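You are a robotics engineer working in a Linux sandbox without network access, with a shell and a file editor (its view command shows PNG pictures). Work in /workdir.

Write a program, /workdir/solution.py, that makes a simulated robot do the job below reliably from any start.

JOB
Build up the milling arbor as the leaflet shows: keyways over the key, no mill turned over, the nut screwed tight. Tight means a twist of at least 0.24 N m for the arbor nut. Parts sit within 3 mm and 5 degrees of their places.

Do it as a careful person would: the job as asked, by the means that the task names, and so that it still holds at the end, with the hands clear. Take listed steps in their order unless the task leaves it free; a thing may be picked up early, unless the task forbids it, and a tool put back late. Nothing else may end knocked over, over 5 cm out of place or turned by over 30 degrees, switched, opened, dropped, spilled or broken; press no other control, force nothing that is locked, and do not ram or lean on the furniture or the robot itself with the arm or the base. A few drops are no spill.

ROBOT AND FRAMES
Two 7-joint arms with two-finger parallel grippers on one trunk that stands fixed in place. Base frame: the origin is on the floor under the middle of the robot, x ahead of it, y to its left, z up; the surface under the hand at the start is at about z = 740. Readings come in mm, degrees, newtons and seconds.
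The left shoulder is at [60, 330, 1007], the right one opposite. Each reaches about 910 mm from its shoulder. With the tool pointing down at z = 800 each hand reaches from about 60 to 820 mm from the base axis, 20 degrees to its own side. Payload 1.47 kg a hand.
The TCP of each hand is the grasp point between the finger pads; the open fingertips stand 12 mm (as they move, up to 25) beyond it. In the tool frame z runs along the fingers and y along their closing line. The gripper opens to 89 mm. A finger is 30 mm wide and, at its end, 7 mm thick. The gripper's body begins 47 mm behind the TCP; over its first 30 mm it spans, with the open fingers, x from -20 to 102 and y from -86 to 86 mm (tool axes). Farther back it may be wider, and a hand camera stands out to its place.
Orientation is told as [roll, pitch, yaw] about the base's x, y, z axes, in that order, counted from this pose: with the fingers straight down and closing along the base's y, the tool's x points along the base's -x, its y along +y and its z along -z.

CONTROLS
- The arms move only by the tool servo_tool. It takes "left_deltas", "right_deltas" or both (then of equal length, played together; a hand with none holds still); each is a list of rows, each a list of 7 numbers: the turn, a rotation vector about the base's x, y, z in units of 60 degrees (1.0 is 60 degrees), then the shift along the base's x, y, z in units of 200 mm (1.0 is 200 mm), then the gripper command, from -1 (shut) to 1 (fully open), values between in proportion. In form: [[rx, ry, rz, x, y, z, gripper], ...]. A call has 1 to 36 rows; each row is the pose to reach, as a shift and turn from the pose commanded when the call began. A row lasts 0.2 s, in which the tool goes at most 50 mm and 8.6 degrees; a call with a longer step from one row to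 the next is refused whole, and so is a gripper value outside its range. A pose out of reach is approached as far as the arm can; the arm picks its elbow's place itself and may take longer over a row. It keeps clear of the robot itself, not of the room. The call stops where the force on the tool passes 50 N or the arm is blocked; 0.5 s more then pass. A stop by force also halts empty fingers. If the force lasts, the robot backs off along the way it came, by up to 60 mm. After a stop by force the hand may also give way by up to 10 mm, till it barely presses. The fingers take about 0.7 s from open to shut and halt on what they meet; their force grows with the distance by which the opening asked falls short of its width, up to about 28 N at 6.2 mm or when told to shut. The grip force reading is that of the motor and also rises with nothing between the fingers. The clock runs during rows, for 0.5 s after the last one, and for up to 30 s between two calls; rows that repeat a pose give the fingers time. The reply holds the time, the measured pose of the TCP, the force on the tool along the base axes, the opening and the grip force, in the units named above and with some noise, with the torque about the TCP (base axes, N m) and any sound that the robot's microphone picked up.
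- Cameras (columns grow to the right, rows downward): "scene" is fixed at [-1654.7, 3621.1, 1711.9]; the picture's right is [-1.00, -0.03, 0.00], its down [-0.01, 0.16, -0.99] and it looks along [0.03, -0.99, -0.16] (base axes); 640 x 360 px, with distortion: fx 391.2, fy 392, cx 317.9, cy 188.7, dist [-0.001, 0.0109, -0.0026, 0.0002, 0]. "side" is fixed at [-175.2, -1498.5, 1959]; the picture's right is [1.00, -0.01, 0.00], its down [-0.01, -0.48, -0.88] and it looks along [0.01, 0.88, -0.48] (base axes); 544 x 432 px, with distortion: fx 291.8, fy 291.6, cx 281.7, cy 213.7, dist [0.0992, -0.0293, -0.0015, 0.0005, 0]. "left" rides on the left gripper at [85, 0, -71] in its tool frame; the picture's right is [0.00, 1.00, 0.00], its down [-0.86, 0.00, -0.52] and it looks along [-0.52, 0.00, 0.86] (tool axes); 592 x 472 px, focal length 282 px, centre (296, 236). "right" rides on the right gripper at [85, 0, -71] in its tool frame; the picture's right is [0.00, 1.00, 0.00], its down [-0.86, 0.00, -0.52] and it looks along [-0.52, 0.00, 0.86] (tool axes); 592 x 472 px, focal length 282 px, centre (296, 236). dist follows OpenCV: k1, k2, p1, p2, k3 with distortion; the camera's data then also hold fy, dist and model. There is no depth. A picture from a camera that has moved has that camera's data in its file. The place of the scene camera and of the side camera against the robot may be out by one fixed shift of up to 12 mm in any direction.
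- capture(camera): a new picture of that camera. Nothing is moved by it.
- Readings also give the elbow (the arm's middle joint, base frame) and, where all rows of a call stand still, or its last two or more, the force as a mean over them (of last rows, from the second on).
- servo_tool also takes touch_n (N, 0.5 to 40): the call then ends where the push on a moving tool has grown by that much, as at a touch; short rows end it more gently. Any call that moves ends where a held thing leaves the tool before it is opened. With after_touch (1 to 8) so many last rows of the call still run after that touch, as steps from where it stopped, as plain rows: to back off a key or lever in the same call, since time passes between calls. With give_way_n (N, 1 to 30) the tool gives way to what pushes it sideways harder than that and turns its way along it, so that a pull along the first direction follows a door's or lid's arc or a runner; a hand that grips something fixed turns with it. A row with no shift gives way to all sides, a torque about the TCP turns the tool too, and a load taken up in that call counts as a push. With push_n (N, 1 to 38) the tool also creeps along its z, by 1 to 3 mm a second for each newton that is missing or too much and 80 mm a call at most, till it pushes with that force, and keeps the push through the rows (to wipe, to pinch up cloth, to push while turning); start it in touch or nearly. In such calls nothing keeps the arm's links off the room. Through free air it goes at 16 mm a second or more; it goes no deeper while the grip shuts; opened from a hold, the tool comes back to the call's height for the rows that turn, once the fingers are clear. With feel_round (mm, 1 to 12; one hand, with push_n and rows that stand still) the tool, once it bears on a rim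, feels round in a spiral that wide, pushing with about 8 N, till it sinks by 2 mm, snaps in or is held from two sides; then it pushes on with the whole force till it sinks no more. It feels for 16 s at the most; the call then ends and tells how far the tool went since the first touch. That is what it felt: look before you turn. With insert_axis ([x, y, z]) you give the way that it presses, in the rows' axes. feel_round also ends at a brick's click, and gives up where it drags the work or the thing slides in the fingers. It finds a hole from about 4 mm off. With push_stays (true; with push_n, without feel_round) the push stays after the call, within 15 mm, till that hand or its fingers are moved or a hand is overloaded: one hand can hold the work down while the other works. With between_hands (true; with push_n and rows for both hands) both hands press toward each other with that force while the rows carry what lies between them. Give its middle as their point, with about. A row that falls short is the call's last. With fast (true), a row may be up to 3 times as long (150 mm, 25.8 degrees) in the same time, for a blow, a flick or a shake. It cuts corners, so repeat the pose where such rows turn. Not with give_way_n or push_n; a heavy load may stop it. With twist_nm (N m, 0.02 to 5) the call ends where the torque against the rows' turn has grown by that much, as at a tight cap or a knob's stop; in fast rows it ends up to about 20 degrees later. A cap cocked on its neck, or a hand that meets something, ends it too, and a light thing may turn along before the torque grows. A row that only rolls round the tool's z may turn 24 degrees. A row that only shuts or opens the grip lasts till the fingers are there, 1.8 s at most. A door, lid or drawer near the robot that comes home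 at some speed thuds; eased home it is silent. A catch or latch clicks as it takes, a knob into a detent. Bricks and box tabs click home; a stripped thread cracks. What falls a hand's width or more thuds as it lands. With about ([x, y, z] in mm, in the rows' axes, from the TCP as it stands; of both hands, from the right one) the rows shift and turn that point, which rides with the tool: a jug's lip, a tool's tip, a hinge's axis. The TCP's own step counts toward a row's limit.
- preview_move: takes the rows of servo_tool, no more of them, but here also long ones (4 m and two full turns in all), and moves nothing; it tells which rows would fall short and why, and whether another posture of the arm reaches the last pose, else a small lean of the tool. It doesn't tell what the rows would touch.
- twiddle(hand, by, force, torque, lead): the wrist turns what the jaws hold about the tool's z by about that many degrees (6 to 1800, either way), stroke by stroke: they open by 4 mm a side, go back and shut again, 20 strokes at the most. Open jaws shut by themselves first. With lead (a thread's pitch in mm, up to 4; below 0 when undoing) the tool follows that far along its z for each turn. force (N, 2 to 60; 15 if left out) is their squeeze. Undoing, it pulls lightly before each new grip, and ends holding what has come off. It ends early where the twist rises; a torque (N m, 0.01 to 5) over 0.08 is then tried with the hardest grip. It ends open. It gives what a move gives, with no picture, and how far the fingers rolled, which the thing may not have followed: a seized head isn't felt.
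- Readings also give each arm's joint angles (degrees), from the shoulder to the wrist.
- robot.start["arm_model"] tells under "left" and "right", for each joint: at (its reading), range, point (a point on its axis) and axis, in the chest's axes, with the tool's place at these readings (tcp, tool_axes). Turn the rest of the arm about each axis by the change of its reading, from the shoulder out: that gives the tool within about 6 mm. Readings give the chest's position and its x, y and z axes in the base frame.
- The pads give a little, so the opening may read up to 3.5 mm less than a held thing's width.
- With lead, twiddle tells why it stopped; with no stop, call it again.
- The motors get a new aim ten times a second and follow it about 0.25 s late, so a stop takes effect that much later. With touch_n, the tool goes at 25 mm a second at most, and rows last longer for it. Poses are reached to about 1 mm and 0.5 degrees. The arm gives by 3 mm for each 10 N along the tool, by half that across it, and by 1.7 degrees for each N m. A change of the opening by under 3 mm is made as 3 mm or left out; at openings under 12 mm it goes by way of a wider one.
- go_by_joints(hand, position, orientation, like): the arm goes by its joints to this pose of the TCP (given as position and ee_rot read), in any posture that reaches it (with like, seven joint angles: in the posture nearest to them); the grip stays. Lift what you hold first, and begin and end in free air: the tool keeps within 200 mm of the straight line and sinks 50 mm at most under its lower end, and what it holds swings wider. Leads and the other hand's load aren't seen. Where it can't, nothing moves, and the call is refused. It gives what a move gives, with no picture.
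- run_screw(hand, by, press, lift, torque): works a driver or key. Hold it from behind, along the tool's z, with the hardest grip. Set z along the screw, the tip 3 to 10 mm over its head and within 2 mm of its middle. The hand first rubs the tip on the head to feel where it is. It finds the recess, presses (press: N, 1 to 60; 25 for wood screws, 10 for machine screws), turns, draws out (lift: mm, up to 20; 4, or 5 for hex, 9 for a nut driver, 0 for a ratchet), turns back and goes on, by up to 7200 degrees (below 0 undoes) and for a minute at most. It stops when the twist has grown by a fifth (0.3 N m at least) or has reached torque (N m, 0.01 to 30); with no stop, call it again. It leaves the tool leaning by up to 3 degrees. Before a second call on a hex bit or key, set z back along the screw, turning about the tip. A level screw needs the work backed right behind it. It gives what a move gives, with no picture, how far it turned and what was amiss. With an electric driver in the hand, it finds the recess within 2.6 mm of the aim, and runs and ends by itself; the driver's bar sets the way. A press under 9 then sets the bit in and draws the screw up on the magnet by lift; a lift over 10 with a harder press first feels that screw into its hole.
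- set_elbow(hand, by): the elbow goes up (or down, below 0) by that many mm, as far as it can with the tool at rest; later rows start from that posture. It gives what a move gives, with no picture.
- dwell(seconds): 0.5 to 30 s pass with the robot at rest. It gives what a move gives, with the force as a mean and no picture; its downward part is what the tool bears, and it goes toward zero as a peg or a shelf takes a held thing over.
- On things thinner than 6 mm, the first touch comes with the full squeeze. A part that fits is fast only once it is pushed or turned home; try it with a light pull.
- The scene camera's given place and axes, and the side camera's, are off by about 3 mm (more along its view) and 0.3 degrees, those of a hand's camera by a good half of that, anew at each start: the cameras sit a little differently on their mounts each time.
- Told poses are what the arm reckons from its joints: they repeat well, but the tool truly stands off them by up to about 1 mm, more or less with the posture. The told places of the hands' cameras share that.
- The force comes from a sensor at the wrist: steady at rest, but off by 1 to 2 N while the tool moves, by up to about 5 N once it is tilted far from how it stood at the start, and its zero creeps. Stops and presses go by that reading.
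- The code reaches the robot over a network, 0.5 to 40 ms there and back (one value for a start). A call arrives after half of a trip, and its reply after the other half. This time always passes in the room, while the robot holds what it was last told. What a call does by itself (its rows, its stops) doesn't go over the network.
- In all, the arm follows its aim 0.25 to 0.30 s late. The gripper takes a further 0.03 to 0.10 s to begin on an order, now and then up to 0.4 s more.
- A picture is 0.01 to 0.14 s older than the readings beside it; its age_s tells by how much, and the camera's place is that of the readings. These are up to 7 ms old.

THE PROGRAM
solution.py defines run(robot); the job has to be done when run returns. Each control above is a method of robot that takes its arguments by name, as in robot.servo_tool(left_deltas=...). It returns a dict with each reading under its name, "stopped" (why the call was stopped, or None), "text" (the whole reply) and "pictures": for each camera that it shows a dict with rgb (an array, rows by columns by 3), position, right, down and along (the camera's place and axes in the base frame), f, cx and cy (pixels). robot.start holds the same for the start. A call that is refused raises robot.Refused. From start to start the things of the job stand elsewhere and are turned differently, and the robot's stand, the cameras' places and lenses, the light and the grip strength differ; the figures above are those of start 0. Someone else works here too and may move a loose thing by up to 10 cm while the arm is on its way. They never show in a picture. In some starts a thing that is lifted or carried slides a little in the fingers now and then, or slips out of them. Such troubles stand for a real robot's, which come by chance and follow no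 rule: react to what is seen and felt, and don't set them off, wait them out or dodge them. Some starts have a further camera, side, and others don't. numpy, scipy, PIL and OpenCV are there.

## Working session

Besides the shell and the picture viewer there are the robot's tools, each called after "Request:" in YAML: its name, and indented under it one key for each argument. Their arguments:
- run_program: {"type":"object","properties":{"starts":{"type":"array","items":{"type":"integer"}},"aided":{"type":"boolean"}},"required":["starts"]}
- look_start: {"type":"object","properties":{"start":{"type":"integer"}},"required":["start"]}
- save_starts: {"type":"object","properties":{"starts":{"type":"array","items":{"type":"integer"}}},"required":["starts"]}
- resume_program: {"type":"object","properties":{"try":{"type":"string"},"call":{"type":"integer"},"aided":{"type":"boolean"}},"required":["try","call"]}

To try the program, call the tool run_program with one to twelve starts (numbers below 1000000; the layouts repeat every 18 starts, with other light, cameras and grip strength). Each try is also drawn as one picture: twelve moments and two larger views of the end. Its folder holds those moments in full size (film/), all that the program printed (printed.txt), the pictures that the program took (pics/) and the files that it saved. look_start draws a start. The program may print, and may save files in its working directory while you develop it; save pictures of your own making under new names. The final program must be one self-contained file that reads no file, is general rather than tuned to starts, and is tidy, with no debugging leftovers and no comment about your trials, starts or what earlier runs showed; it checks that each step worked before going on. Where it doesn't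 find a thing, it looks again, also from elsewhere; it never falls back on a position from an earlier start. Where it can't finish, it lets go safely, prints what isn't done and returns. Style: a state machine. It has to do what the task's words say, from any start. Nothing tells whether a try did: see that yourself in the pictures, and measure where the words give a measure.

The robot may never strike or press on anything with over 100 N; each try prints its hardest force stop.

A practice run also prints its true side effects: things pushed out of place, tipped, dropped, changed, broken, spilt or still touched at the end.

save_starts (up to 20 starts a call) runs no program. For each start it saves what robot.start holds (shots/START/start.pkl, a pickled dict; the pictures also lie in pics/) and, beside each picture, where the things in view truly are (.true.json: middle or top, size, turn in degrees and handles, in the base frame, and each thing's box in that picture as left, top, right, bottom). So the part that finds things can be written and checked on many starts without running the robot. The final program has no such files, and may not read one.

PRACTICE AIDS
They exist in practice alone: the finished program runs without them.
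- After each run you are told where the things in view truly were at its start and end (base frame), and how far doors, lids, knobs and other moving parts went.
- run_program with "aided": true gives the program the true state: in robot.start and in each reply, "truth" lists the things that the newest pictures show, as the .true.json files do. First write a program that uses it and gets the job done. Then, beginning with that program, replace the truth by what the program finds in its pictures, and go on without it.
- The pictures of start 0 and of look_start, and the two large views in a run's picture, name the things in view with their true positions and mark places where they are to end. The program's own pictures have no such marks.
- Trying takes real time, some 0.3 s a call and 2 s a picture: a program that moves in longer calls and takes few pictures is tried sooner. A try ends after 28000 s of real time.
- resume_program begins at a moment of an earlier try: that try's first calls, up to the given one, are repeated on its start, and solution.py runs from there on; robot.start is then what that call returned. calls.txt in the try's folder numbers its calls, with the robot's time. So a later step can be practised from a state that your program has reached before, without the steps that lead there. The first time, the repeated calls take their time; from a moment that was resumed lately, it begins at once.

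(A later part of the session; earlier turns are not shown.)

```bash
cd /workdir; cat dev/p4_job.py
```

```text
# ---------------------------------------------------------------- the job

SURVEY_ROUNDS = (   # x, y, z and yaw of the left hand; the right hand mirrors them
    ((560, 440, 1080, 90), (560, 250, 1080, 90), (560, 60, 1080, 90)),
    ((420, 560, 1080, 90), (400, 140, 1080, 60), (600, 340, 1060, 150), (600, 120, 1060, 30)),
)
TIP_SEARCH = ((0, 0), (2.5, 0), (-2.5, 0), (0, 2.5), (0, -2.5), (5, 0), (-5, 0))
CLEAR_Z = TIP + 42          # the TCP passes over the arbor at this height
DEEPEST_Z = TIP - 45        # below this the palm meets the arbor's tip
MEETING = np.array([400.0, 0.0, TIP + 135])    # where one hand passes a part to the other
SEATED_TWIST = 0.06         # N m; the nut has met the stack
TIGHT_TWIST = 0.24
TIGHTENING = ((45, 0.16), (30, 0.20), (25, 0.25), (22, 0.30))   # greatest turn and twist of each stroke
NUT_DRAG = 2.7              # the parts above the key turn about this far with the nut
KEYWAY_SLACK = 1.5          # a keyway above the key that is farther from its aim is turned again


@dataclass
class Hold:
    """A part in the fingers, in the tool's frame."""
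    centre: np.ndarray          # of its upper face
    keyway: float               # the keyway's bearing less the hand's yaw
    scale: float = 1.0          # its apparent size
    width: float = None         # between the fingers, if it is not held by its rim


class Job:
    VISITS = 14                 # to any one state for any one part

    def __init__(self, robot):
        self.link = Link(robot)
        self.arms = [Arm(self.link, "left"), Arm(self.link, "right")]
        self.arm = self.arms[0]             # the one at work
        self.builders = []                  # those that reach the arbor
        self.arbor = self.leaflet = None
        self.parts = []                     # on the bench
        self.done = 0                       # parts on the arbor
        self.part = self.lie = self.way = self.hold = None
        self.failed = []                    # approaches to the next part
        self.twist = 0.0                    # the greatest that the nut has withstood

    def run(self):
        state, visits = self.survey, Counter()
        while state:
            visits[state, self.done] += 1
            if visits[state, self.done] > self.VISITS:
                state = self.give_up
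            try:
                state = state()
            except Stuck as mishap:
                print(f"{self.kind.name}: {mishap}")
                state = self.recover

    # ---- what is known

    @property
    def kind(self):
        return LEAFLET_ORDER[self.done]

    @property
    def seat(self):
        return FIRST_SEAT + sum(kind.height for kind in LEAFLET_ORDER[:self.done])

    @property
    def keyed(self):
        """Whether the key itself sets the turn of the next part."""
        return self.seat < KEY_TOP - 4

    @property
    def keyway_goal(self):
        return self.arbor.key + (0 if self.keyed else NUT_DRAG)

    @property
    def axis(self):
        """The arbor as the working arm finds it."""
        return Arbor(self.arm.arbor_xy, self.arbor.key)

    @property
    def top(self):
        """The middle of the held part's upper face."""
        return self.arm.position + self.arm.axes @ self.hold.centre

    @property
    def bottom(self):
        return self.top[2] - self.kind.height

    @property
    def gripping(self):
        return self.arm.grips(self.hold and self.hold.width or self.kind.diameter)

    @property
    def at_arbor(self):
        return self.arm.arbor_xy is not None and np.linalg.norm(self.arm.position[:2] - self.arm.arbor_xy) < 25

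    def balls(self, but=None):
        return obstacles(self.arbor, self.leaflet, [part for part in self.parts if part is not but])

    def arbor_yaw(self, arm, keyway):
        """The yaw that puts a keyway, given from the hand's yaw, over the key."""
        return arm.outward(self.arbor.xy) + 180 if self.kind is NUT else self.keyway_goal - keyway

    def direct(self, way, keyway):
        """Whether a part that is taken this way can go on the arbor without a new grip."""
        if way.arm not in self.builders or way.lean:
            return False
        if keyway is None:
            return True
        return abs(way.arm.last_joint(self.arbor.xy, self.arbor_yaw(way.arm, keyway - way.yaw))) < Arm.ROLL_LIMIT

    def ways_to(self, part):
        balls = self.balls(but=part)
        ways = [way for arm in self.builders for way in approaches(arm, part.xy, part.kind, [0], balls)
                if self.direct(way, part.keyway)]
        return ways or [way for arm in self.arms for way in approaches(arm, part.xy, part.kind, LEANS, balls)]

    def ways_over(self, xy, slack=0.0):
        """Approaches for a hand that stays above the plate and the loose parts, farther from the arbor if need be."""
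        balls = self.balls()
        for extra in np.arange(0, slack + 1, 5):
            spot = xy + extra * heading(bearing(xy - self.arbor.xy))
            ways = [way for arm in self.arms
                    for way in approaches(arm, spot, self.kind, LEANS, balls[balls[:, 2] > PLATE_TOP + 5])]
            if ways:
                break
        return ways

    def aim(self, bottom):
        """The TCP's place and yaw for the held part to be on the arbor's axis, its lower face at this height."""
        yaw = self.arbor_yaw(self.arm, self.hold.keyway)
        return at(self.axis.xy, bottom + self.kind.height) - tool_axes(yaw) @ self.hold.centre, yaw

    # ---- moves that several states share

    def use(self, arm):
        for other in self.arms:
            if other is not arm:
                other.park()
        self.arm = arm
        return arm

    def approach(self, way, opening, goal):
        """Bring an empty hand down to a goal near the bench."""
        arm = self.use(way.arm)
        arm.rise()
        top, *route = reversed([goal, *arm.way_up(goal, tool_axes(way.yaw, way.lean))])
        arm.travel(top, way.yaw, way.lean)
        arm.preset_jaws(opening)
        for point in route:
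            arm.go(point, way.yaw, way.lean)
        return arm

    def poke(self, way, height, stroke, **options):
        """Come down with shut fingers to this height, or until they touch something, and make a stroke."""
        growth = fingertip(0) - fingertip(ready_opening(self.kind))
        arm = self.approach(way, 0, way.hover + HOVER * UP)
        arm.shift((height + growth - BENCH - 2 * HOVER) * UP, touch_n=3)
        arm.shift(at(stroke, 0), **options)
        arm.go(arm.position + HOVER * UP)

    def transport(self, low_routes, goal, yaw):
        """Take the held part to a goal, low over the bench if one of the routes is free."""
        arm, balls = self.arm, obstacles(self.arbor, self.leaflet, [])
        lean = self.way.lean
        route = next((route for route in low_routes if passable(arm, route, yaw, balls)), None)
        if route is None:
            arm.rise()
            route = reversed([goal, *arm.way_up(goal, tool_axes(yaw, lean))])
        for point in route:
            arm.go(point, yaw, lean)
        if not self.gripping:
            raise Slipped(f"the {arm.name} hand lost its load")

    def lower(self, bottom, **options):
        """Lower the held part until its lower face is at this height. Tells whether it met nothing on the way."""
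        return self.bottom <= bottom or self.arm.shift((bottom - self.bottom) * UP, **options)

    def ease(self, lift):
        """Lift the held part a little and give way to what pushes it aside."""
        self.arm.shift(at(self.arm.force / 3, lift))

    def let_go(self):
        self.hold = None
        self.arm.set_jaws(ready_opening(self.kind))

    def take_on_arbor(self, bottom, keyway=None):
        """Grip the part that is on the arbor with its lower face at this height."""
        arm, kind = self.arm, self.kind
        yaw = arm.outward(self.axis.xy) + 180
        grip_z = bottom + fingertip(kind.diameter) + 2.5
        if grip_z < DEEPEST_Z:
            raise Stuck("it hangs on the shaft, below the fingers' reach")
        arm.preset_jaws(ready_opening(kind))
        arm.go(at(self.axis.xy, CLEAR_Z), yaw, 0)
        arm.shift((grip_z - arm.position[2]) * UP, touch_n=6)
        arm.set_jaws(0)
        if not self.gripping:
            raise Stuck("the fingers did not get it on the arbor")
        self.way = Approach(arm, yaw, 0.0, 0.0, arm.position)
        centre = np.array([0, 0, arm.position[2] - bottom - kind.height])
        self.hold = Hold(centre, (self.keyway_goal if keyway is None else keyway) - arm.yaw)

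    def screw(self, by, twist, squeeze):
        """Turn the nut and bring the hand back on the axis. Tells the twist that stopped it, or 0."""
        yaw = self.arm.yaw
        reached = self.arm.twiddle(by, twist, squeeze)
        self.arm.go(at(self.axis.xy, self.arm.position[2]), yaw, 0)
        return reached

    # ---- states

    def survey(self):
        """Look over the bench, from more places if need be, for the arbor and the parts that are left."""
        charts, wanted = [], LEAFLET_ORDER[self.done:]
        for stations in SURVEY_ROUNDS:
            for arm in sorted(self.arms, key=lambda arm: arm.parked):
                self.use(arm).rise()
                for x, y, z, yaw in stations:
                    arm.travel(np.array([x, arm.side * y, z], float), arm.side * yaw)
                    charts.append(Chart(arm.look()))
            self.leaflet = find_leaflet(charts) or self.leaflet
            if all(arm.arbor_xy is None for arm in self.arms):
                self.arbor = find_plate(charts, self.leaflet)
            if self.arbor:
                self.parts = find_parts(charts, self.arbor, self.leaflet, self.seat, wanted)
                if len(self.parts) == len(wanted):
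                    break
        if not self.arbor:
            return self.survey
        if not any(part.kind is self.kind for part in self.parts):      # on the plate it hardly shows from afar
            self.parts += [Part(self.kind, self.arbor.xy + 48 * heading(self.arbor.key + side)) for side in (90, -90)]
        self.builders = [arm for arm in self.arms if arm.reaches(at(self.arbor.xy, CLEAR_Z), tool_axes(0))]
        return self.gauge if any(arm.arbor_xy is None for arm in self.builders) else self.choose

    def gauge(self):
        """Circle the arbor's tip with one hand to learn the axis, the key's side and the camera's error."""
        arm = self.use(next(arm for arm in self.builders if arm.arbor_xy is None))
        xy = self.arbor.xy
        yaws = arm.outward(xy) + arm.side * np.array([45, 135, 225, 315])
        arm.set_jaws(arm.OPEN)
        arm.travel(arm.way_up(at(xy, CLEAR_Z), tool_axes(0))[-1], yaws[0])
        sights = [(arm.look(), arm.axes)]
        arm.go(at(xy, CLEAR_Z))
        for yaw in yaws:
            arm.go(at(xy, TIP + 18), yaw, 0)
            sights.append((arm.look(), arm.axes))
        arm.go(at(xy + 75 * heading(yaws[2]), TIP + 18), yaws[2], 0)
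        sights.append((arm.look(), arm.axes))
        arm.go(at(arm.position, CLEAR_Z))
        xy, shift, plainness = gauge_tip(sights[1:], xy)
        for view, axes in sights:
            view.origin += axes @ shift
        views = [view for view, _ in sights]
        angle = square_up(views[0], Arbor(xy, self.arbor.key)).key
        darkness = {key: key_darkness(views[1:5], xy, key) for key in (angle, angle + 180)}
        if plainness < 0.45 or np.ptp(list(darkness.values())) < 0.15:
            raise Stuck("the arbor does not show plainly")
        arm.arbor_xy, arm.camera_shift = xy, shift
        self.arbor = Arbor(xy, max(darkness, key=darkness.get))
        return self.gauge if any(arm.arbor_xy is None for arm in self.builders) else self.choose

    def choose(self):
        """Pick the next part and the way to come down on it."""
        def cost(option):
            part, way = option
            return (way.cost + 100 * (not self.direct(way, part.keyway)) + np.linalg.norm(part.xy - self.arbor.xy) / 100
                    + 150 * sum(way.resembles(failed, 35) for failed in self.failed))

        parts = [part for part in self.parts if part.kind is self.kind]
        options = ([(part, way) for part in parts for way in self.ways_to(part)]
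                   or [(part, way) for part in parts for way in self.ways_over(part.xy, 25)])
        if not options:
            return self.survey
        self.part, self.way = min(options, key=cost)
        return self.inspect

    def inspect(self):
        """Hover over the part and see exactly where it and its keyway are."""
        way, part, kind = self.way, self.part, self.kind
        arm = self.approach(way, ready_opening(kind), way.hover)
        view = arm.look()
        floor = PLATE_TOP if in_box(part.xy - self.arbor.xy, self.arbor.key, PLATE_HALF) else BENCH
        face = find_face(view, kind, at(part.xy, floor + kind.height), 12)
        if face.plainness < 0.8:
            self.lie = find_lie(view, UNDERSIDES[kind] if face.upside_down else kind, part.xy, floor, arm.opening)
            if self.lie.tilt > 15 and self.lie.plainness > 0.33:
                print(f"{kind.name}: it does not lie flat")
                part.xy = self.lie.middle[:2]
                return self.lay_flat if self.lie.tilt > 60 else self.push_off
            face = find_face(view, kind, at(self.lie.middle, floor + kind.height), 12)
        blue = view.like(SHORT, at(face.xy, floor) + skin(kind, arm.yaw + 180)).mean() > 0.7
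        if face.plainness < 0.55 or kind is (LONG if blue else SHORT):
            print(f"{kind.name}: it is not where it was seen")
            self.failed.append(way)
            return self.survey
        part.xy, part.keyway, part.upside_down = face.xy, face.keyway, face.upside_down
        ways = self.ways_to(part)
        if not ways:
            print(f"{kind.name}: the fingers have no room beside it")
            return self.drag
        return self.grasp if any(way.resembles(other, 0) for other in ways) else self.choose

    def lay_flat(self):
        """Grip a part that stands on its edge, to set it down with the hand leaning the other way.

        Where the fingers cannot take it by its rim, it is only moved into the open.
        """
        part, lie, kind, balls = self.part, self.lie, self.kind, self.balls(but=self.part)
        self.failed.append(self.way)
        ways = [way for arm in self.arms for way in approaches(arm, part.xy, kind, LEANS, balls)]
        if not ways:
            return self.drag
        by_rim = [way for way in ways if abs(way.lean) >= 16 and abs(wrap(2 * (way.yaw - lie.toward))) <= 12]
        way, depth = min(by_rim or ways, key=lambda way: way.cost), fingertip(kind.diameter) - 6
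        goal = lie.middle - depth * tool_axes(way.yaw, way.lean)[:, 2]
        arm = self.approach(way, ready_opening(kind), goal + HOVER * UP)
        arm.shift(-HOVER * UP, touch_n=3)
        arm.set_jaws(0)
        if arm.opening < kind.height - 3:
            raise Stuck("the fingers did not get it")
        self.parts = [other for other in self.parts if other is not part]
        tip = 44 * np.sign(way.lean) if by_rim and self.gripping else 0
        self.way = replace(way, lean=way.lean - tip)
        beyond = (half_height(kind, 90 - tip) - kind.height) / np.cos(np.radians(self.way.lean))
        self.hold = Hold(np.array([0, 0, depth + beyond]), 0.0, width=arm.opening)
        arm.go(arm.position + 25 * UP, way.yaw, way.lean, step=15)
        return self.ferry

    def push_off(self):
        """Push a part off what it leans on."""
        lie, kind, push = self.lie, self.kind, heading(self.lie.toward)
        self.failed.append(self.way)
        ways = self.ways_over(self.part.xy - (half_height(kind, 90 - lie.tilt) + 17) * push)
        if not ways:
            return self.drag
        height = lie.middle[2] + half_height(kind, lie.tilt) - 5
        self.poke(min(ways, key=lambda way: way.cost), height, (12 + 0.7 * kind.diameter) * push, touch_n=8)
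        return self.survey

    def drag(self):
        """Press on a part that lies on the plate or close to something, and draw it into the open."""
        xy, balls = self.part.xy, self.balls(but=self.part)
        self.failed.append(self.way)
        way = min(self.ways_over(xy, self.kind.diameter / 2), key=lambda way: way.cost, default=None)
        if way is None:
            raise Stuck("no hand gets at it")
        strokes = [stroke for stroke in 60 * heading(np.arange(0, 360, 20))
                   if way.arm.reaches(way.hover + at(stroke, 0), tool_axes(way.yaw, way.lean))]
        stroke = max(strokes, key=lambda stroke: room_at(xy + stroke / 3, balls) + room_at(xy + stroke, balls))
        self.poke(way, BENCH + self.kind.height - 3, stroke, push_n=4)
        return self.survey

    def grasp(self):
        """Feel for the bench beside the part, grip it low and see how it sits in the fingers."""
        arm, way, kind = self.arm, self.way, self.kind
        self.failed.append(way)
        point = grasp_point(self.part.xy, kind, way.yaw, way.lean)
        arm.go(point + 24 * UP, way.yaw, way.lean)
        for touch in (2, 3):
            arm.shift(point - 3 * UP - arm.position, touch_n=touch)
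            if arm.position[2] < point[2] + 2.5:
                break
        else:
            raise Stuck("the fingers met something above the bench")
        growth = fingertip(kind.diameter) - fingertip(ready_opening(kind))
        arm.shift((growth + (-1.0 if kind is ANGLE else 0.8)) * UP)   # the angle mill has only a low rim to hold
        arm.set_jaws(0)
        if not self.gripping:
            raise Stuck("the fingers did not get it")
        top = at(self.part.xy, BENCH + kind.height)
        face = find_face(arm.look(), kind, top, 6)
        centre = (at(face.xy, top[2]) - arm.position) @ arm.axes
        differs = wrap(self.part.keyway - face.keyway)      # a mill may turn as its teeth settle on the fingers
        agrees = face.upside_down == self.part.upside_down and (kind.teeth or abs(differs) < 15)
        if face.plainness < 0.5 or abs(centre[1]) > 6 or not agrees:
            raise Stuck("it does not show plainly in the fingers")
        self.failed.pop()
        self.parts = [part for part in self.parts if part is not self.part]
        keyway = face.keyway + (differs / 2 if abs(differs) < 10 else 0)
        self.hold = Hold(centre * [1, 0, 1], keyway - arm.yaw, face.scale)
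        arm.go(arm.position + HOVER * UP, way.yaw, way.lean, step=15)
        if face.upside_down and not way.lean:
            return self.turn_over
        return self.carry if self.direct(way, keyway) else self.ferry

    def turn_over(self):
        """Pass a mill that lay upside down to the other hand, which takes it from the far side."""
        giver, kind = self.arm, self.kind
        taker = next(arm for arm in self.arms if arm is not giver)
        depth = fingertip(kind.diameter) - (2.0 if kind is ANGLE else -1.0)
        giver.park()
        try:
            giver.point_across(MEETING, -45)
            goal = self.top + depth * giver.axes[:, 2]
            taker.set_jaws(ready_opening(kind))
            taker.point_across(goal + 50 * giver.axes[:, 2], 45)
            taker.shift(goal - taker.position, touch_n=5)
            taker.set_jaws(0)
            if taker.grips(kind.diameter):
                self.arm, self.hold = taker, Hold(np.array([0, 0, depth - kind.height]), 0.0)
        finally:
            empty = taker if self.arm is giver else giver
            empty.set_jaws(ready_opening(kind))
            empty.shift(-70 * empty.axes[:, 2], step=20)
            self.use(self.arm).park()
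        return self.ferry

    def ferry(self):
        """Set the held part down on a free spot, from where it can be gripped anew for the arbor."""
        arm, kind, balls = self.arm, self.kind, self.balls()
        spots = np.array([[x, y] for x in np.arange(380.0, 640, 30) for y in np.arange(-390.0, 400, 30)])
        for spot in sorted(spots, key=lambda spot: np.linalg.norm(spot - arm.position[:2])):
            room = room_at(spot, balls) - kind.diameter / 2
            far = all(np.linalg.norm(spot - other.shoulder[:2]) > 640 for other in self.builders)
            if room < 45 or far or any(np.linalg.norm(spot - way.hover[:2]) < 50 for way in self.failed):
                continue
            ways = list(approaches(arm, spot, kind, [self.way.lean], balls))
            if ways:
                break
        else:
            raise Stuck("there is no free spot on the bench")
        way = min(ways, key=lambda way: way.cost + abs(arm.turn_to(way.hover, way.yaw)) / 10)
        self.failed.append(way)
        self.transport([[way.hover]] if self.bottom < BENCH + 2 * HOVER else [], way.hover, way.yaw)
        self.lower(BENCH - 6, touch_n=3)
        if self.bottom > BENCH + max(7, kind.height - 2):       # more than it can have slid in the fingers
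            raise Stuck("the spot on the bench is not free")
        self.failed.pop()
        self.parts.append(Part(kind, self.top[:2], arm.yaw + self.hold.keyway))
        self.let_go()
        arm.go(way.hover)
        return self.choose

    def carry(self):
        """Bring the part over the arbor's tip and see whether it has slid in the fingers."""
        arm, hold = self.arm, self.hold
        over, yaw = self.aim(TIP + 10)
        here = arm.position
        spots = [here[:2], *(self.arbor.xy + radius * heading(angle)
                             for radius in (110, 140, 170) for angle in range(0, 360, 15))]

        def cost(spot):
            gap = min((np.linalg.norm(spot - part.xy) for part in self.parts), default=np.inf)
            return np.linalg.norm(spot - self.arbor.xy) + 0.4 * np.linalg.norm(spot - here[:2]) + 2 * max(70 - gap, 0)

        routes = [[at(spot, here[2]), at(spot, over[2] + 4)] for spot in sorted(spots, key=cost)]
        self.transport(routes, over, yaw)
        arm.go(over, yaw, 0)
        face = find_face(arm.look(), self.kind, self.top, 6, arm.yaw + hold.keyway, hold.scale)
        along, across, _ = (at(face.xy, self.top[2]) - self.top) @ arm.axes
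        if face.plainness < 0.4 or not -2.5 < along < 6 or abs(across) > 2:
            raise Stuck("it has shifted in the fingers")
        if along > 1.7:     # the slanting camera shows a slide down the fingers as a shift toward it
            hold.centre[2] += along
        return self.start_nut if self.kind is NUT else self.find_tip

    def find_tip(self):
        """Feel for the place where the bore takes the arbor's tip."""
        centre = self.hold.centre
        for offset in TIP_SEARCH:
            self.hold.centre = centre + [*offset, 0]
            self.arm.go(*self.aim(TIP + 6), 0)
            self.lower(TIP - 9, touch_n=4)
            if self.bottom < TIP - 5:
                return self.pass_shoulder
            self.arm.shift(6 * UP)
        raise Stuck("it does not go over the arbor's tip")

    def pass_shoulder(self):
        """Coax the part from the thread onto the wider shaft."""
        for _ in range(6):
            self.lower(SHOULDER - 9, step=1.5, touch_n=11)
            if self.bottom < SHOULDER - 6:
                return self.thread
            self.ease(0.7)
        raise Stuck("it does not pass the shaft's shoulder")

    def thread(self):
        """Lower the part until it lies on the stack or the key has it, and let go."""
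        arm = self.arm
        goal = max(self.seat - 4, self.bottom - (arm.position[2] - DEEPEST_Z))
        twists = iter([4, -8, 12, -16, 20, -24])
        for _ in range(8):
            if self.keyed:
                self.lower(KEY_TOP + 6, touch_n=11)
                self.lower(goal, step=1.2, touch_n=6)
            else:
                self.lower(goal, touch_n=11)
            if self.bottom < max(goal, self.seat) + 4:
                self.let_go()
                arm.go(at(arm.position, CLEAR_Z))
                return self.check
            if abs(self.bottom - KEY_TOP) < 6:
                self.ease(5)
                arm.shift(np.zeros(3), turn=next(twists, 0))
            else:
                self.ease(0.7)
        raise Stuck("it does not go down the arbor")

    def check(self):
        """See from aside whether the part is on its seat."""
        arm, axis = self.arm, self.axis
        yaw = arm.outward(axis.xy) + arm.side * 35
        arm.preset_jaws(arm.OPEN)
        arm.go(at(axis.xy - 40 * heading(yaw), CLEAR_Z), yaw, 0)
        gap = gap_on_arbor(arm.look(), self.kind, axis, self.seat)
        if gap is None:
            print(f"{self.kind.name}: it is not on the arbor")
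            return self.survey
        if self.kind is NUT:
            if gap < 3 and self.twist > TIGHT_TWIST:
                return self.finish
            self.take_on_arbor(self.seat + gap)
            return self.run_down
        if gap >= 4:
            self.take_on_arbor(self.seat + gap)
            raise Stuck("it has not reached its seat")
        return self.advance if self.keyed else self.align

    def align(self):
        """See from above whether a keyway that the key does not reach is in line with it; if not, turn it."""
        arm, axis = self.arm, self.axis
        yaw = max(axis.key + np.array([-90, 90]), key=lambda yaw: heading(yaw) @ (arm.shoulder[:2] - axis.xy))
        place = axis.xy + 15 * heading(axis.key) + 85 * heading(yaw)
        arm.go(at(place, CLEAR_Z), yaw, 0)
        arm.go(at(place, TIP - 20))
        keyway = keyway_on_arbor(arm.look(), self.kind, axis, self.seat + self.kind.height)
        arm.go(at(place, CLEAR_Z))
        amiss = self.keyway_goal - keyway
        if abs(amiss) < KEYWAY_SLACK:
            return self.advance
        self.take_on_arbor(self.seat, keyway)
        if abs(amiss) > 6:
            return self.step_back
        arm.shift(3 * UP)
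        arm.shift(np.zeros(3), turn=amiss)
        return self.thread

    def step_back(self):
        """Take off a part that has turned far and look again at the one below, which it may have dragged round."""
        self.arm.go(at(self.arm.position, CLEAR_Z), step=10)
        self.ferry()
        self.arm.rise()
        self.done -= 1
        return self.check

    def advance(self):
        self.done += 1
        self.failed = []
        return self.choose

    def start_nut(self):
        """Set the nut on the thread."""
        self.arm.go(*self.aim(TIP + 6), 0)
        self.arm.shift(-14 * UP, step=1.5, touch_n=4)
        if abs(self.bottom - TIP + 1) > 6:
            raise Stuck("it does not meet the thread")
        return self.run_down

    def run_down(self):
        """Turn the nut lightly until it meets the stack."""
        self.hold = None
        if any(self.screw(by, SEATED_TWIST, 15) for by in (540, 720, 720, 720, 720)):
            return self.tighten
        raise Stuck("it does not run down the thread")

    def tighten(self):
        """Tighten the nut in short strokes of rising twist, as long ones would drag the collars round."""
        self.twist = max(self.screw(by, twist, 60) for by, twist in TIGHTENING)
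        if self.twist <= TIGHT_TWIST:
            return self.run_down
        self.let_go()
        self.arm.go(at(self.arm.position, CLEAR_Z))
        return self.check

    def recover(self):
        """Get the hand free after a mishap and take up the job again from what is seen."""
        arm, at_arbor = self.arm, self.at_arbor
        if not (self.hold and self.gripping):
            self.hold = None
            arm.set_jaws(max(arm.opening, ready_opening(self.kind)))
        height = CLEAR_Z if at_arbor else BENCH + 25 + HOVER
        if arm.position[2] < height:
            arm.glide(at(arm.position, height), step=10)
        if self.hold:
            return self.ferry
        return self.check if at_arbor else self.survey

    def finish(self):
        self.clear_hands()
        print(f"The arbor is built up and its nut is tightened with {self.twist:.2f} N m.")

    def give_up(self):
        try:
            if self.hold and self.recover() == self.ferry:
                self.ferry()
        except Stuck as mishap:
            print(mishap)
        self.clear_hands()
        print("Not done:", ", ".join(kind.name for kind in LEAFLET_ORDER[self.done:]))

    def clear_hands(self):
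        try:
            self.arm.park()
        except Stuck as mishap:
            print(mishap)


def run(robot):
    Job(robot).run()
```

```bash
cd /workdir; ls runs/051_start1040; head -c 5000 runs/051_start1040/log.txt; cat dev/build.sh; cat dev/res10b.py
```

```text
calls.txt
film.png
log.txt
printed.txt
rec.pkl
solution.py
STATE survey 10 long collar 
1 1203.9 go_by r  [379.9, -459.7, 1097.3] [0.0, 0.1, -100.0] F [0.2, 0.0, -0.1] w 41.2 q [-21, -25, 0, 120, 0, 85, -101] 
2 1206.2 go_by l  [560.0, 440.2, 1080.4] [0.0, 0.1, 89.9] F [0.4, 0.5, -1.2] w 88.8 q [-15, 6, 2, 90, 0, 83, -102] 
3 capture left 0
4 1207.7 go_by l  [560.1, 249.5, 1079.7] [0.1, 0.1, 89.9] F [0.1, 0.9, -1.5] w 88.8 q [7, 5, 2, 91, 0, 82, -80] 
5 capture left 1
6 1209.2 go_by l  [559.7, 58.8, 1079.9] [0.1, 0.1, 89.8] F [0.6, 0.9, -1.0] w 88.8 q [27, 19, 0, 73, 0, 87, -61] 
7 capture left 2
8 1211.9 go_by l  [381.0, 459.9, 1097.2] [0.0, 0.1, 99.9] F [0.2, 0.5, -1.4] w 88.8 q [-20, -25, -1, 119, 0, 85, -101] 
9 1213.5 go_by r  [560.5, -439.0, 1080.1] [0.0, 0.0, -90.0] F [0.0, 0.0, 0.2] w 41.2 q [-15, 6, 3, 90, 0, 83, -102] 
10 capture right 3
11 1214.9 go_by r  [559.8, -249.6, 1079.6] [0.0, 0.0, -90.1] F [0.1, 0.0, 0.0] w 41.2 q [7, 5, 1, 91, 0, 82, -80] 
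12 capture right 4
13 1217.1 go_by r  [560.1, -60.2, 1079.8] [-0.1, 0.0, -90.1] F [0.1, 0.3, 0.0] w 41.2 q [27, 19, 0, 73, 0, 87, -61] 
14 capture right 5
= parts Arbor(xy=array([590., -50.]), key=180.0) Leaflet(right=array([ 769.  , -214.93]), left=array([780.  , 204.93])) [('long ', 647.0, -64.0), ('arbor', 466.0, -30.0)]
STATE choose 10 long collar 
= way [647.  -63.5] None right right 170.0 -12.0 63.0
STATE inspect 10 long collar 
15 1225.4 go_by r  [605.6, -81.1, 1029.5] [-0.1, -12.1, 170.1] F [0.3, 0.3, 0.1] w 41.2 q [20, 39, 2, 49, 5, 101, 32] 
16 1227.2 servo r  [644.9, -63.2, 905.0] [0.1, -11.9, 170.0] F [0.1, -0.2, 0.3] w 41.2 q [21, 50, 1, 50, 4, 88, 32] 
17 1228.8 servo r  [644.7, -63.2, 804.5] [0.1, -11.9, 170.0] F [0.1, 0.1, 0.1] w 41.2 q [21, 54, 1, 61, 4, 74, 30] 
18 capture right 6
= find_face inspect long collar [648.02 -63.24] sc 0.993 kw -166.0 pl 0.69  off [1.02 0.26] TRUE ([647.0, -62.0, 748.0], 'kw', 80.0, 'tilt', 0)
= find_lie inspect long collar [646.8  -63.13 748.02] tilt 0 toward 186 pl 0.78 TRUE ([647.0, -62.0, 748.0], 'kw', 80.0, 'tilt', 0)
= find_face inspect long collar [648.04 -63.23] sc 0.994 kw -166.1 pl 0.69  off [ 1.24 -0.1 ] TRUE ([647.0, -62.0, 748.0], 'kw', 80.0, 'tilt', 0)
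STATE drag 10 long collar 
19 1234.4 servo r  [644.4, -63.3, 904.5] [0.1, -11.9, 170.0] F [0.0, 0.1, 0.1] w 41.2 q [21, 50, 2, 51, 4, 88, 32] 
20 1236.2 servo r  [605.2, -81.7, 1029.1] [-0.2, -12.1, 170.1] F [0.1, 0.1, -0.1] w 41.2 q [20, 39, 2, 49, 5, 101, 32] 
21 1237.2 go_by r  [609.8, -78.8, 1030.2] [-0.1, -12.2, 159.9] F [0.0, 0.2, 0.1] w 41.2 q [20, 39, 1, 50, 7, 99, 42] 
22 1239.0 servo r  [646.3, -62.6, 922.1] [0.1, -11.8, 159.9] F [0.1, 0.1, 0.2] w 0.0 q [21, 49, 1, 51, 7, 88, 41] 
23 1240.5 servo r  [646.2, -63.0, 842.8] [0.1, -11.9, 160.3] F [0.1, 0.0, 0.0] w 0.0 q [21, 50, 1, 61, 7, 77, 39] 
24 1245.1 servo r {'touch_n': 3} [646.2, -63.3, 787.8] [0.2, -11.9, 160.3] F [-0.1, -0.1, 0.8] w 0.0 q [21, 54, 1, 63, 7, 71, 38] ['stopped in row 20 (right hand): TOUCH']
25 1250.3 servo r {'push_n': 4} [671.3, -111.1, 766.1] [-0.1, -11.8, 160.5] F [-1.4, 2.1, 4.2] w 0.0 q [17, 58, 0, 60, 7, 70, 34] 
26 1251.7 servo r  [671.5, -112.9, 800.2] [0.1, -11.8, 160.3] F [-0.1, 0.1, 0.0] w 0.0 q [16, 55, 0, 59, 6, 74, 34] 
STATE survey 10 long collar 
27 1253.3 servo r  [671.1, -113.0, 891.1] [0.1, -11.9, 160.4] F [0.1, -0.2, 0.1] w 0.0 q [16, 51, 0, 51, 6, 86, 35] 
28 1255.3 servo r  [626.7, -129.2, 1029.4] [0.1, -11.9, 160.4] F [0.2, -0.3, 0.1] w 0.0 q [16, 39, 0, 50, 6, 100, 37] 
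29 1258.8 go_by r  [559.7, -440.1, 1079.4] [-0.1, 0.2, -89.8] F [0.2, 0.1, -0.2] w 0.0 q [-12, 6, 0, 90, 0, 83, -102] 
30 capture right 7
31 1261.0 go_by r  [560.0, -251.9, 1080.2] [-0.1, 0.2, -89.9] F [-0.1, 0.1, -0.2] w 0.0 q [0, 5, 9, 91, 0, 82, -80] 
32 capture right 8
33 1262.5 go_by r  [559.7, -61.1, 1079.7] [-0.1, -0.1, -89.9] F [0.3, 0.4, -0.1] w 0.0 q [27, 19, 0, 73, 0, 87, -61] 
34 capture right 9
35 1265.2 go_by r  [380.5, -459.3, 1096.9] [0.0, 0.0, -99.8] F [0.0, -0.1, -0.1] w 0.0 q [-21, -25, 0, 120, 0, 85, -101] 
36 1266.7 go_by l  [561.4, 438.7, 1080.3] [0.2, -0.2, 90.0] F [0.5, 0.6, -1.4] w 88.8 q [-14, 7, 2, 89, 0, 83, -101] 
37 capture left 10
38 1268.8 go_by l  [559.7, 250.7, 1079.8] [0.0, 0.0, 90.0] F [1.0, 0.7, -1.2] w 88.8 q [6, 5, 2, 91, 0, 82, -80] 
39 capture left 11
40 1270.2 go_by l  [559.3, 59.8, 1079.6] [0.1, -0.2, 89.9] F [0.8, 0.4, -1.4] w 88.8 q [27, 19, 0, 73, 0, 87, -61] 
41 capture left 12
= parts Arbor(xy=array([590., -50.]), key=180.0) Leaflet(right=array([ 767.5 , -216.43]), left=array([778.5 , 203.43])) [('long ', 652.0, -62.0), ('arbor', 466.0, -30.0)]
STATE choose 10 long collar 
= way [651.5 -62. ] None left right 150.0 -16.0 64.9
STATE inspect 10 long collar 
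42 1277.5 go_by l  [380.3, 460.3, 1097.5] [-0.1, 0.2, 100.0] F [0.3, 0.6, -1.2] w 88.8 q [-21, -25, -1, 119, 0, 85, -101] 
43 1282.1 go_by r  [607.7, -81.9, 1030.1] [0.1, -15.8, 150.0] F [0.2, 0.3, 0.2] w 0.0 q [18, 39, 2, 49, 10, 100, 51] 
44 1284.1 servo r  [651.3, -62.2, 884.9] [0.1, -16.1, 150.0] F [0.2, 0.1, 0.1] w 40.5 q [18, 5#!/bin/sh
cd /workdir/dev
cat p1_head.py p2a.py p2b.py p2c.py p2d.py p2e.py p3_arm.py p4_job.py > final.py
if [ "$1" = final ]; then cp final.py ../solution.py; else cat final.py shim.py $2 > ../solution.py; fi
python -m pyflakes final.py 2>/dev/null; python -m py_compile ../solution.py; wc -l final.py; awk 'length>120{print FILENAME": "FNR" long"}' final.py

_init = Job.__init__
def init(self, robot):
    _init(self, robot); C = {'left': ([590.01, -49.75], [0.75, -2.0, -0.59]), 'right': ([590.4, -51.71], [-0.13, 2.37, -3.33])}
    self.done = 10; self.arbor = Arbor(np.array([590.0, -50.0]), 180.0)
    for arm in self.arms: arm.arbor_xy, arm.camera_shift = map(np.array, C[arm.name]); arm.preset_jaws(arm.opening)
Job.__init__ = init
Job.advance = lambda self: print('collar is on')
```

```bash
cd /workdir; grep -n -i "stopped" runs/051_start1040/log.txt | grep -v TOUCH | head -20; echo; n=$(grep -n -i "FORCE\|blocked" runs/051_start1040/log.txt | head -1 | cut -d: -f1); sed -n "$((n-22)),$((n+12))p" runs/051_start1040/log.txt | cut -c1-220; cat runs/051_start1040/printed.txt | head -40
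```

```text
176:127 1420.4 servo r  [659.8, -74.1, 799.5] [-0.9, -1.3, 160.9] F [0.5, 0.0, -0.5] w 41.2 q [22, 46, 0, 76, 1, 57, 40] ['stops so far: 1, the hardest at 52 N', 'stopped in row 3 (right hand): the force on the tool passed its limit at 52 N (the readings are from after the stop); the commanded pose is now the measured one']
177:MISHAP grasp long collar the right hand was stopped: stopped in row 3 (right hand): the force on the tool passed its limit at 52 N (the readings are from after the stop); the commanded pose is now the measured one [659.8 -74.1 799.5] 
314:223 1571.2 servo r  [661.7, -77.0, 794.8] [-0.8, -1.4, 160.8] F [-1.1, -0.3, 4.4] w 41.2 q [22, 47, 0, 76, 1, 57, 40] ['stops so far: 2, the hardest at 80 N', 'stopped in row 3 (right hand): the force on the tool passed its limit at 80 N (the readings are from after the stop); the commanded pose is now the measured one']
315:MISHAP grasp long collar the right hand was stopped: stopped in row 3 (right hand): the force on the tool passed its limit at 80 N (the readings are from after the stop); the commanded pose is now the measured one [661.7 -77.  794.8] 
345:245 1606.4 servo r  [661.4, -75.0, 800.0] [-2.0, -0.8, 161.0] F [0.7, 0.3, -1.1] w 41.2 q [21, 45, 1, 78, 1, 55, 40] ['stops so far: 3, the hardest at 80 N', 'stopped in row 3 (right hand): the force on the tool passed its limit at 51 N (the readings are from after the stop); the commanded pose is now the measured one']
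346:MISHAP grasp long collar the right hand was stopped: stopped in row 3 (right hand): the force on the tool passed its limit at 51 N (the readings are from after the stop); the commanded pose is now the measured one [661.4 -75.  800. ] 

111 1398.4 go_by r  [560.2, -251.6, 1079.9] [0.1, 0.1, -89.8] F [0.2, -0.1, 0.2] w 41.2 q [7, 5, 1, 91, 0, 82, -81] 
112 capture right 30
113 1399.7 go_by r  [559.4, -59.9, 1079.7] [0.0, -0.1, -89.7] F [0.3, 0.4, 0.1] w 41.2 q [28, 19, 0, 73, 0, 87, -61] 
114 capture right 31
115 1401.6 go_by r  [379.0, -461.8, 1096.5] [0.0, 0.3, -99.9] F [0.2, 0.0, 0.1] w 41.2 q [-20, -25, -1, 120, 0, 85, -102] 
116 1403.2 go_by l  [561.0, 439.0, 1080.5] [-0.2, 0.0, 90.0] F [0.6, 0.8, -0.8] w 88.8 q [-15, 6, 3, 90, 0, 82, -102] 
117 capture left 32
118 1405.4 go_by l  [560.4, 249.8, 1079.9] [-0.2, 0.0, 90.1] F [0.7, 0.9, -1.2] w 88.8 q [6, 5, 2, 91, 0, 82, -80] 
119 capture left 33
120 1406.8 go_by l  [559.9, 59.8, 1080.2] [-0.2, 0.0, 90.0] F [0.5, 0.8, -0.9] w 88.8 q [28, 19, 0, 73, 0, 87, -61] 
121 capture left 34
= parts Arbor(xy=array([590., -50.]), key=180.0) Leaflet(right=array([ 769.  , -213.43]), left=array([780.  , 206.43])) [('long ', 659.0, -76.0), ('arbor', 466.0, -30.0)]
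STATE choose 10 long collar 
= way [659.  -75.5] None left right 160.0 0 40.8
STATE inspect 10 long collar 
122 1411.7 go_by l  [380.7, 460.3, 1097.4] [0.0, 0.1, 99.8] F [0.7, 0.8, -1.1] w 88.8 q [-20, -25, -1, 119, 0, 85, -101] 
123 1415.3 go_by r  [655.5, -78.5, 1029.6] [-0.1, -0.1, 159.9] F [0.2, 0.0, 0.3] w 41.2 q [23, 39, -1, 50, 1, 90, 42] 
124 1417.8 servo r  [659.0, -75.3, 804.2] [-0.2, -0.4, 159.9] F [1.1, -0.6, 5.2] w 41.2 q [23, 45, 0, 77, 1, 57, 42] 
125 capture right 35
= find_face inspect long collar [659.16 -77.37] sc 0.953 kw 79.8 pl 0.81  off [ 0.16 -1.87] TRUE ([659.0, -76.0, 748.0], 'kw', 80.0, 'tilt', 0)
STATE grasp 10 long collar 
126 1419.3 servo r  [661.0, -73.1, 804.1] [-1.0, 0.0, 161.0] F [-6.7, -1.5, 26.2] w 41.2 q [23, 45, 0, 77, 1, 56, 41] 
127 1420.4 servo r  [659.8, -74.1, 799.5] [-0.9, -1.3, 160.9] F [0.5, 0.0, -0.5] w 41.2 q [22, 46, 0, 76, 1, 57, 40] ['stops so far: 1, the hardest at 52 N', 'stopped in row 3 (right hand): the force on the tool passed i
MISHAP grasp long collar the right hand was stopped: stopped in row 3 (right hand): the force on the tool passed its limit at 52 N (the readings are from after the stop); the commanded pose is now the measured one [659.8
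STATE recover 10 long collar 
128 1422.5 servo r  [661.7, -72.1, 802.3] [-1.0, -0.3, 160.6] F [0.9, -0.4, 0.3] w 41.2 q [23, 46, 0, 77, 1, 56, 41] ['stops so far: 1, the hardest at 52 N']
129 1423.7 servo r  [661.5, -71.7, 803.3] [0.0, -0.4, 160.7] F [0.4, -0.1, 0.2] w 41.2 q [23, 46, 0, 75, 1, 57, 42] ['stops so far: 1, the hardest at 52 N']
STATE survey 10 long collar 
130 1426.0 servo r  [653.5, -75.4, 1029.9] [0.0, -0.4, 160.8] F [0.3, 0.3, 0.4] w 41.2 q [23, 40, 0, 49, 0, 90, 42] ['stops so far: 1, the hardest at 52 N']
131 1429.7 go_by r  [559.6, -440.4, 1079.9] [0.0, 0.2, -90.0] F [0.2, 0.2, 0.2] w 41.2 q [-11, 6, 0, 90, 0, 83, -102] ['stops so far: 1, the hardest at 52 N']
132 capture right 36
133 1431.8 go_by r  [560.0, -250.7, 1079.3] [0.0, 0.2, -90.0] F [0.5, 0.2, 0.6] w 41.2 q [0, 5, 8, 91, 0, 82, -80] ['stops so far: 1, the hardest at 52 N']
134 capture right 37
135 1433.4 go_by r  [560.2, -60.7, 1080.4] [0.1, 0.1, -90.0] F [0.4, 0.2, 0.4] w 41.2 q [28, 19, 0, 73, 0, 87, -61] ['stops so far: 1, the hardest at 52 N']
136 capture right 38
long collar: the fingers have no room beside it
long collar: the fingers have no room beside it
long collar: the right hand did not get to [659. -77. 788.]
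long collar: the right hand did not get to [659. -77. 788.]
long collar: the right hand was stopped: stopped in row 3 (right hand): the force on the tool passed its limit at 52 N (the readings are from after the stop); the commanded pose is now the measured one
long collar: the right hand did not get to [660. -77. 788.]
long collar: the right hand did not get to [659. -77. 788.]
long collar: the right hand did not get to [659. -77. 788.]
long collar: the right hand was stopped: stopped in row 3 (right hand): the force on the tool passed its limit at 80 N (the readings are from after the stop); the commanded pose is now the measured one
long collar: the right hand was stopped: stopped in row 3 (right hand): the force on the tool passed its limit at 51 N (the readings are from after the stop); the commanded pose is now the measured one
long collar: the right hand did not get to [659. -77. 788.]
Not done: long collar, arbor nut
```

```bash
cd /workdir; cat dev/p1_head.py; grep -n "^= way\|STATE drag\|STATE grasp\|TRUE" runs/051_start1040/log.txt | cut -c1-200 | head -70
```

```text
"""Build up the milling arbor: collars, mills and bush in the leaflet's order, then the nut.

Lengths are in mm, angles in degrees and forces in N, in the robot's base frame unless said otherwise.
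The job is run by the state machine `Job`; each state returns the next one.
"""
import re
from collections import Counter
from dataclasses import dataclass, replace

import cv2
import numpy as np
from scipy import ndimage, optimize
from scipy.spatial.transform import Rotation


# ---------------------------------------------------------------- the kit

@dataclass(frozen=True)
class Kind:
    name: str
    colour: str
    diameter: float
    height: float
    face: float                 # radius of the upper face
    bore: float = 8.3           # radius
    teeth: int = 0
    first_tooth: float = 0.0    # angle from the keyway to a tooth's edge on the upper face
    hand: int = 1               # -1 where the teeth point the other way round


LONG = Kind("long collar", "grey", 27, 16, 13.4)
SHORT = Kind("short collar", "blue", 27, 9, 13.4)
SIDE = Kind("side mill", "gold", 52, 10, 26.0, teeth=12, first_tooth=1.0)
SLAB = Kind("slab mill", "bright", 42, 20, 21.0, teeth=8, first_tooth=29.7)
ANGLE = Kind("angle mill", "dark", 48, 11, 17.1, teeth=14, first_tooth=14.1)
BUSH = Kind("running bush", "bronze", 36, 22, 17.9)
NUT = Kind("arbor nut", "gold", 32, 14, 15.3, bore=7.1)
UNDERSIDES = {SIDE: replace(SIDE, hand=-1), SLAB: replace(SLAB, first_tooth=1.7, hand=-1),
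              ANGLE: replace(ANGLE, face=24.0, hand=-1)}
LEAFLET_ORDER = (LONG, SIDE, SHORT, SLAB, SHORT, SIDE, LONG, ANGLE, SHORT, BUSH, LONG, NUT)

BENCH = 740.0
PLATE_TOP = BENCH + 10
PLATE_HALF = np.array([35.0, 62.0])     # along the key's direction, across it
FIRST_SEAT = BENCH + 46
KEY_TOP = BENCH + 148
SHOULDER = BENCH + 192
TIP = BENCH + 204.7
NUT_PITCH = 1.5
LEAFLET_SLOPE = 63.0
LEAFLET_WIDTH = 420.0
KIT_SPREAD = 600.0                      # things farther from the arbor belong to another job
TRAVEL_Z = TIP + 85


# ---------------------------------------------------------------- geometry

UP = np.array([0.0, 0.0, 1.0])


def wrap(angle):
    return (angle + 180.0) % 360.0 - 180.0


def heading(angle):
    angle = np.radians(angle)
    return np.stack([np.cos(angle), np.sin(angle)], -1)


def bearing(vector):
    return np.degrees(np.arctan2(vector[1], vector[0]))


def at(xy, z):
    xy = np.asarray(xy, float)[..., :2]
    return np.concatenate([xy, np.broadcast_to(np.asarray(z, float)[..., None], xy.shape[:-1] + (1,))], -1)


def tool_axes(yaw, lean=0.0, roll=0.0):
    return Rotation.from_euler("xyz", [roll, lean, yaw], degrees=True).as_matrix() * [-1, 1, -1]


def fingertip(opening):
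    """How far the fingertips stand beyond the TCP; the fingers swing on links of 55 mm."""
    return np.sqrt(55.0 ** 2 - (opening / 2 - 9.0) ** 2) - 30.0


@dataclass
class Part:
    kind: Kind
    xy: np.ndarray
    keyway: float = None        # bearing of the keyway, once seen from near
    upside_down: bool = False


@dataclass
class Arbor:
    xy: np.ndarray
    key: float                  # bearing of the key


@dataclass
class Leaflet:
    """The leaflet's lower edge on the bench, from its right end to its left."""
    right: np.ndarray
    left: np.ndarray

    @property
    def back(self):
        return heading(bearing(self.left - self.right) - 90)


18:= way [647.  -63.5] None right right 170.0 -12.0 63.0
24:= find_face inspect long collar [648.02 -63.24] sc 0.993 kw -166.0 pl 0.69  off [1.02 0.26] TRUE ([647.0, -62.0, 748.0], 'kw', 80.0, 'tilt', 0)
25:= find_lie inspect long collar [646.8  -63.13 748.02] tilt 0 toward 186 pl 0.78 TRUE ([647.0, -62.0, 748.0], 'kw', 80.0, 'tilt', 0)
26:= find_face inspect long collar [648.04 -63.23] sc 0.994 kw -166.1 pl 0.69  off [ 1.24 -0.1 ] TRUE ([647.0, -62.0, 748.0], 'kw', 80.0, 'tilt', 0)
27:STATE drag 10 long collar 
54:= way [651.5 -62. ] None left right 150.0 -16.0 64.9
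61:= find_face inspect long collar [652.72 -63.04] sc 0.978 kw 80.3 pl 0.79  off [ 1.22 -1.04] TRUE ([652.0, -62.0, 748.0], 'kw', 80.0, 'tilt', 0)
62:= find_lie inspect long collar [652.54 -62.85 748.2 ] tilt 1 toward 7 pl 0.81 TRUE ([652.0, -62.0, 748.0], 'kw', 80.0, 'tilt', 0)
63:= find_face inspect long collar [652.72 -63.03] sc 0.979 kw 79.6 pl 0.79  off [ 0.18 -0.18] TRUE ([652.0, -62.0, 748.0], 'kw', 80.0, 'tilt', 0)
64:STATE drag 10 long collar 
91:= way [660.5 -77. ] None left right 160.0 0 33.1
97:= find_face inspect long collar [658.97 -77.4 ] sc 0.953 kw 79.9 pl 0.81  off [-1.53 -0.4 ] TRUE ([659.0, -76.0, 748.0], 'kw', 80.0, 'tilt', 0)
98:STATE grasp 10 long collar 
123:= way [657.5 -77. ] None left right 170.0 -4.0 45.8
130:= find_face inspect long collar [659.33 -77.27] sc 0.989 kw -180.0 pl 0.73  off [ 1.83 -0.27] TRUE ([659.0, -76.0, 748.0], 'kw', 80.0, 'tilt', 0)
131:= find_lie inspect long collar [659.11 -77.33 748.01] tilt 0 toward 6 pl 0.80 TRUE ([659.0, -76.0, 748.0], 'kw', 80.0, 'tilt', 0)
132:= find_face inspect long collar [659.29 -77.29] sc 0.985 kw -179.8 pl 0.73  off [0.17 0.05] TRUE ([659.0, -76.0, 748.0], 'kw', 80.0, 'tilt', 0)
134:= way [659.29 -77.29] -179.7838597716854 right right 160.0 0 37.2
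141:= find_face inspect long collar [658.77 -77.24] sc 0.961 kw 78.8 pl 0.83  off [-0.51  0.05] TRUE ([659.0, -76.0, 748.0], 'kw', 80.0, 'tilt', 0)
142:STATE grasp 10 long collar 
167:= way [659.  -75.5] None left right 160.0 0 40.8
173:= find_face inspect long collar [659.16 -77.37] sc 0.953 kw 79.8 pl 0.81  off [ 0.16 -1.87] TRUE ([659.0, -76.0, 748.0], 'kw', 80.0, 'tilt', 0)
174:STATE grasp 10 long collar 
198:= way [659. -77.] None left right 160.0 0 38.7
204:= find_face inspect long collar [659.67 -77.14] sc 0.977 kw 79.2 pl 0.82  off [ 0.67 -0.14] TRUE ([659.0, -76.0, 748.0], 'kw', 80.0, 'tilt', 0)
205:STATE grasp 10 long collar 
230:= way [660.5 -77. ] None left right 160.0 0 33.1
236:= find_face inspect long collar [658.93 -77.37] sc 0.954 kw 78.1 pl 0.83  off [-1.57 -0.37] TRUE ([659.0, -76.0, 748.0], 'kw', 80.0, 'tilt', 0)
237:STATE grasp 10 long collar 
262:= way [657.5 -77. ] None left right 170.0 -4.0 45.8
269:= find_face inspect long collar [659.26 -77.03] sc 0.996 kw 81.0 pl 0.76  off [ 1.76 -0.03] TRUE ([659.0, -76.0, 748.0], 'kw', 80.0, 'tilt', 0)
270:= find_lie inspect long collar [659.06 -77.25 748.08] tilt 0 toward 7 pl 0.80 TRUE ([659.0, -76.0, 748.0], 'kw', 80.0, 'tilt', 0)
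271:= find_face inspect long collar [659.26 -77.05] sc 0.997 kw 81.0 pl 0.76  off [0.2 0.2] TRUE ([659.0, -76.0, 748.0], 'kw', 80.0, 'tilt', 0)
273:= way [659.26 -77.05] 80.9796670482308 right right 160.0 0 37.7
280:= find_face inspect long collar [658.7  -77.04] sc 0.958 kw 77.3 pl 0.82  off [-0.56  0.01] TRUE ([659.0, -76.0, 748.0], 'kw', 80.0, 'tilt', 0)
281:STATE grasp 10 long collar 
305:= way [659. -77.] None left right 160.0 0 38.7
311:= find_face inspect long collar [658.82 -77.18] sc 0.958 kw 77.9 pl 0.82  off [-0.18 -0.18] TRUE ([659.0, -76.0, 748.0], 'kw', 80.0, 'tilt', 0)
312:STATE grasp 10 long collar 
336:= way [659. -77.] None left right 160.0 0 38.7
342:= find_face inspect long collar [659.23 -77.42] sc 0.980 kw 81.6 pl 0.80  off [ 0.23 -0.42] TRUE ([659.0, -76.0, 748.0], 'kw', 80.0, 'tilt', 0)
343:STATE grasp 10 long collar 
367:= way [657.5 -77. ] None left right 170.0 -4.0 45.8
374:= find_face inspect long collar [658.73 -77.18] sc 0.959 kw 79.9 pl 0.81  off [ 1.23 -0.18] TRUE ([659.0, -76.0, 748.0], 'kw', 80.0, 'tilt', 0)
376:= way [658.73 -77.18] 79.94584387702571 right right 160.0 0 39.5
383:= find_face inspect long collar [658.8  -77.08] sc 0.956 kw 77.6 pl 0.82  off [0.07 0.1 ] TRUE ([659.0, -76.0, 748.0], 'kw', 80.0, 'tilt', 0)
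384:STATE grasp 10 long collar 
```

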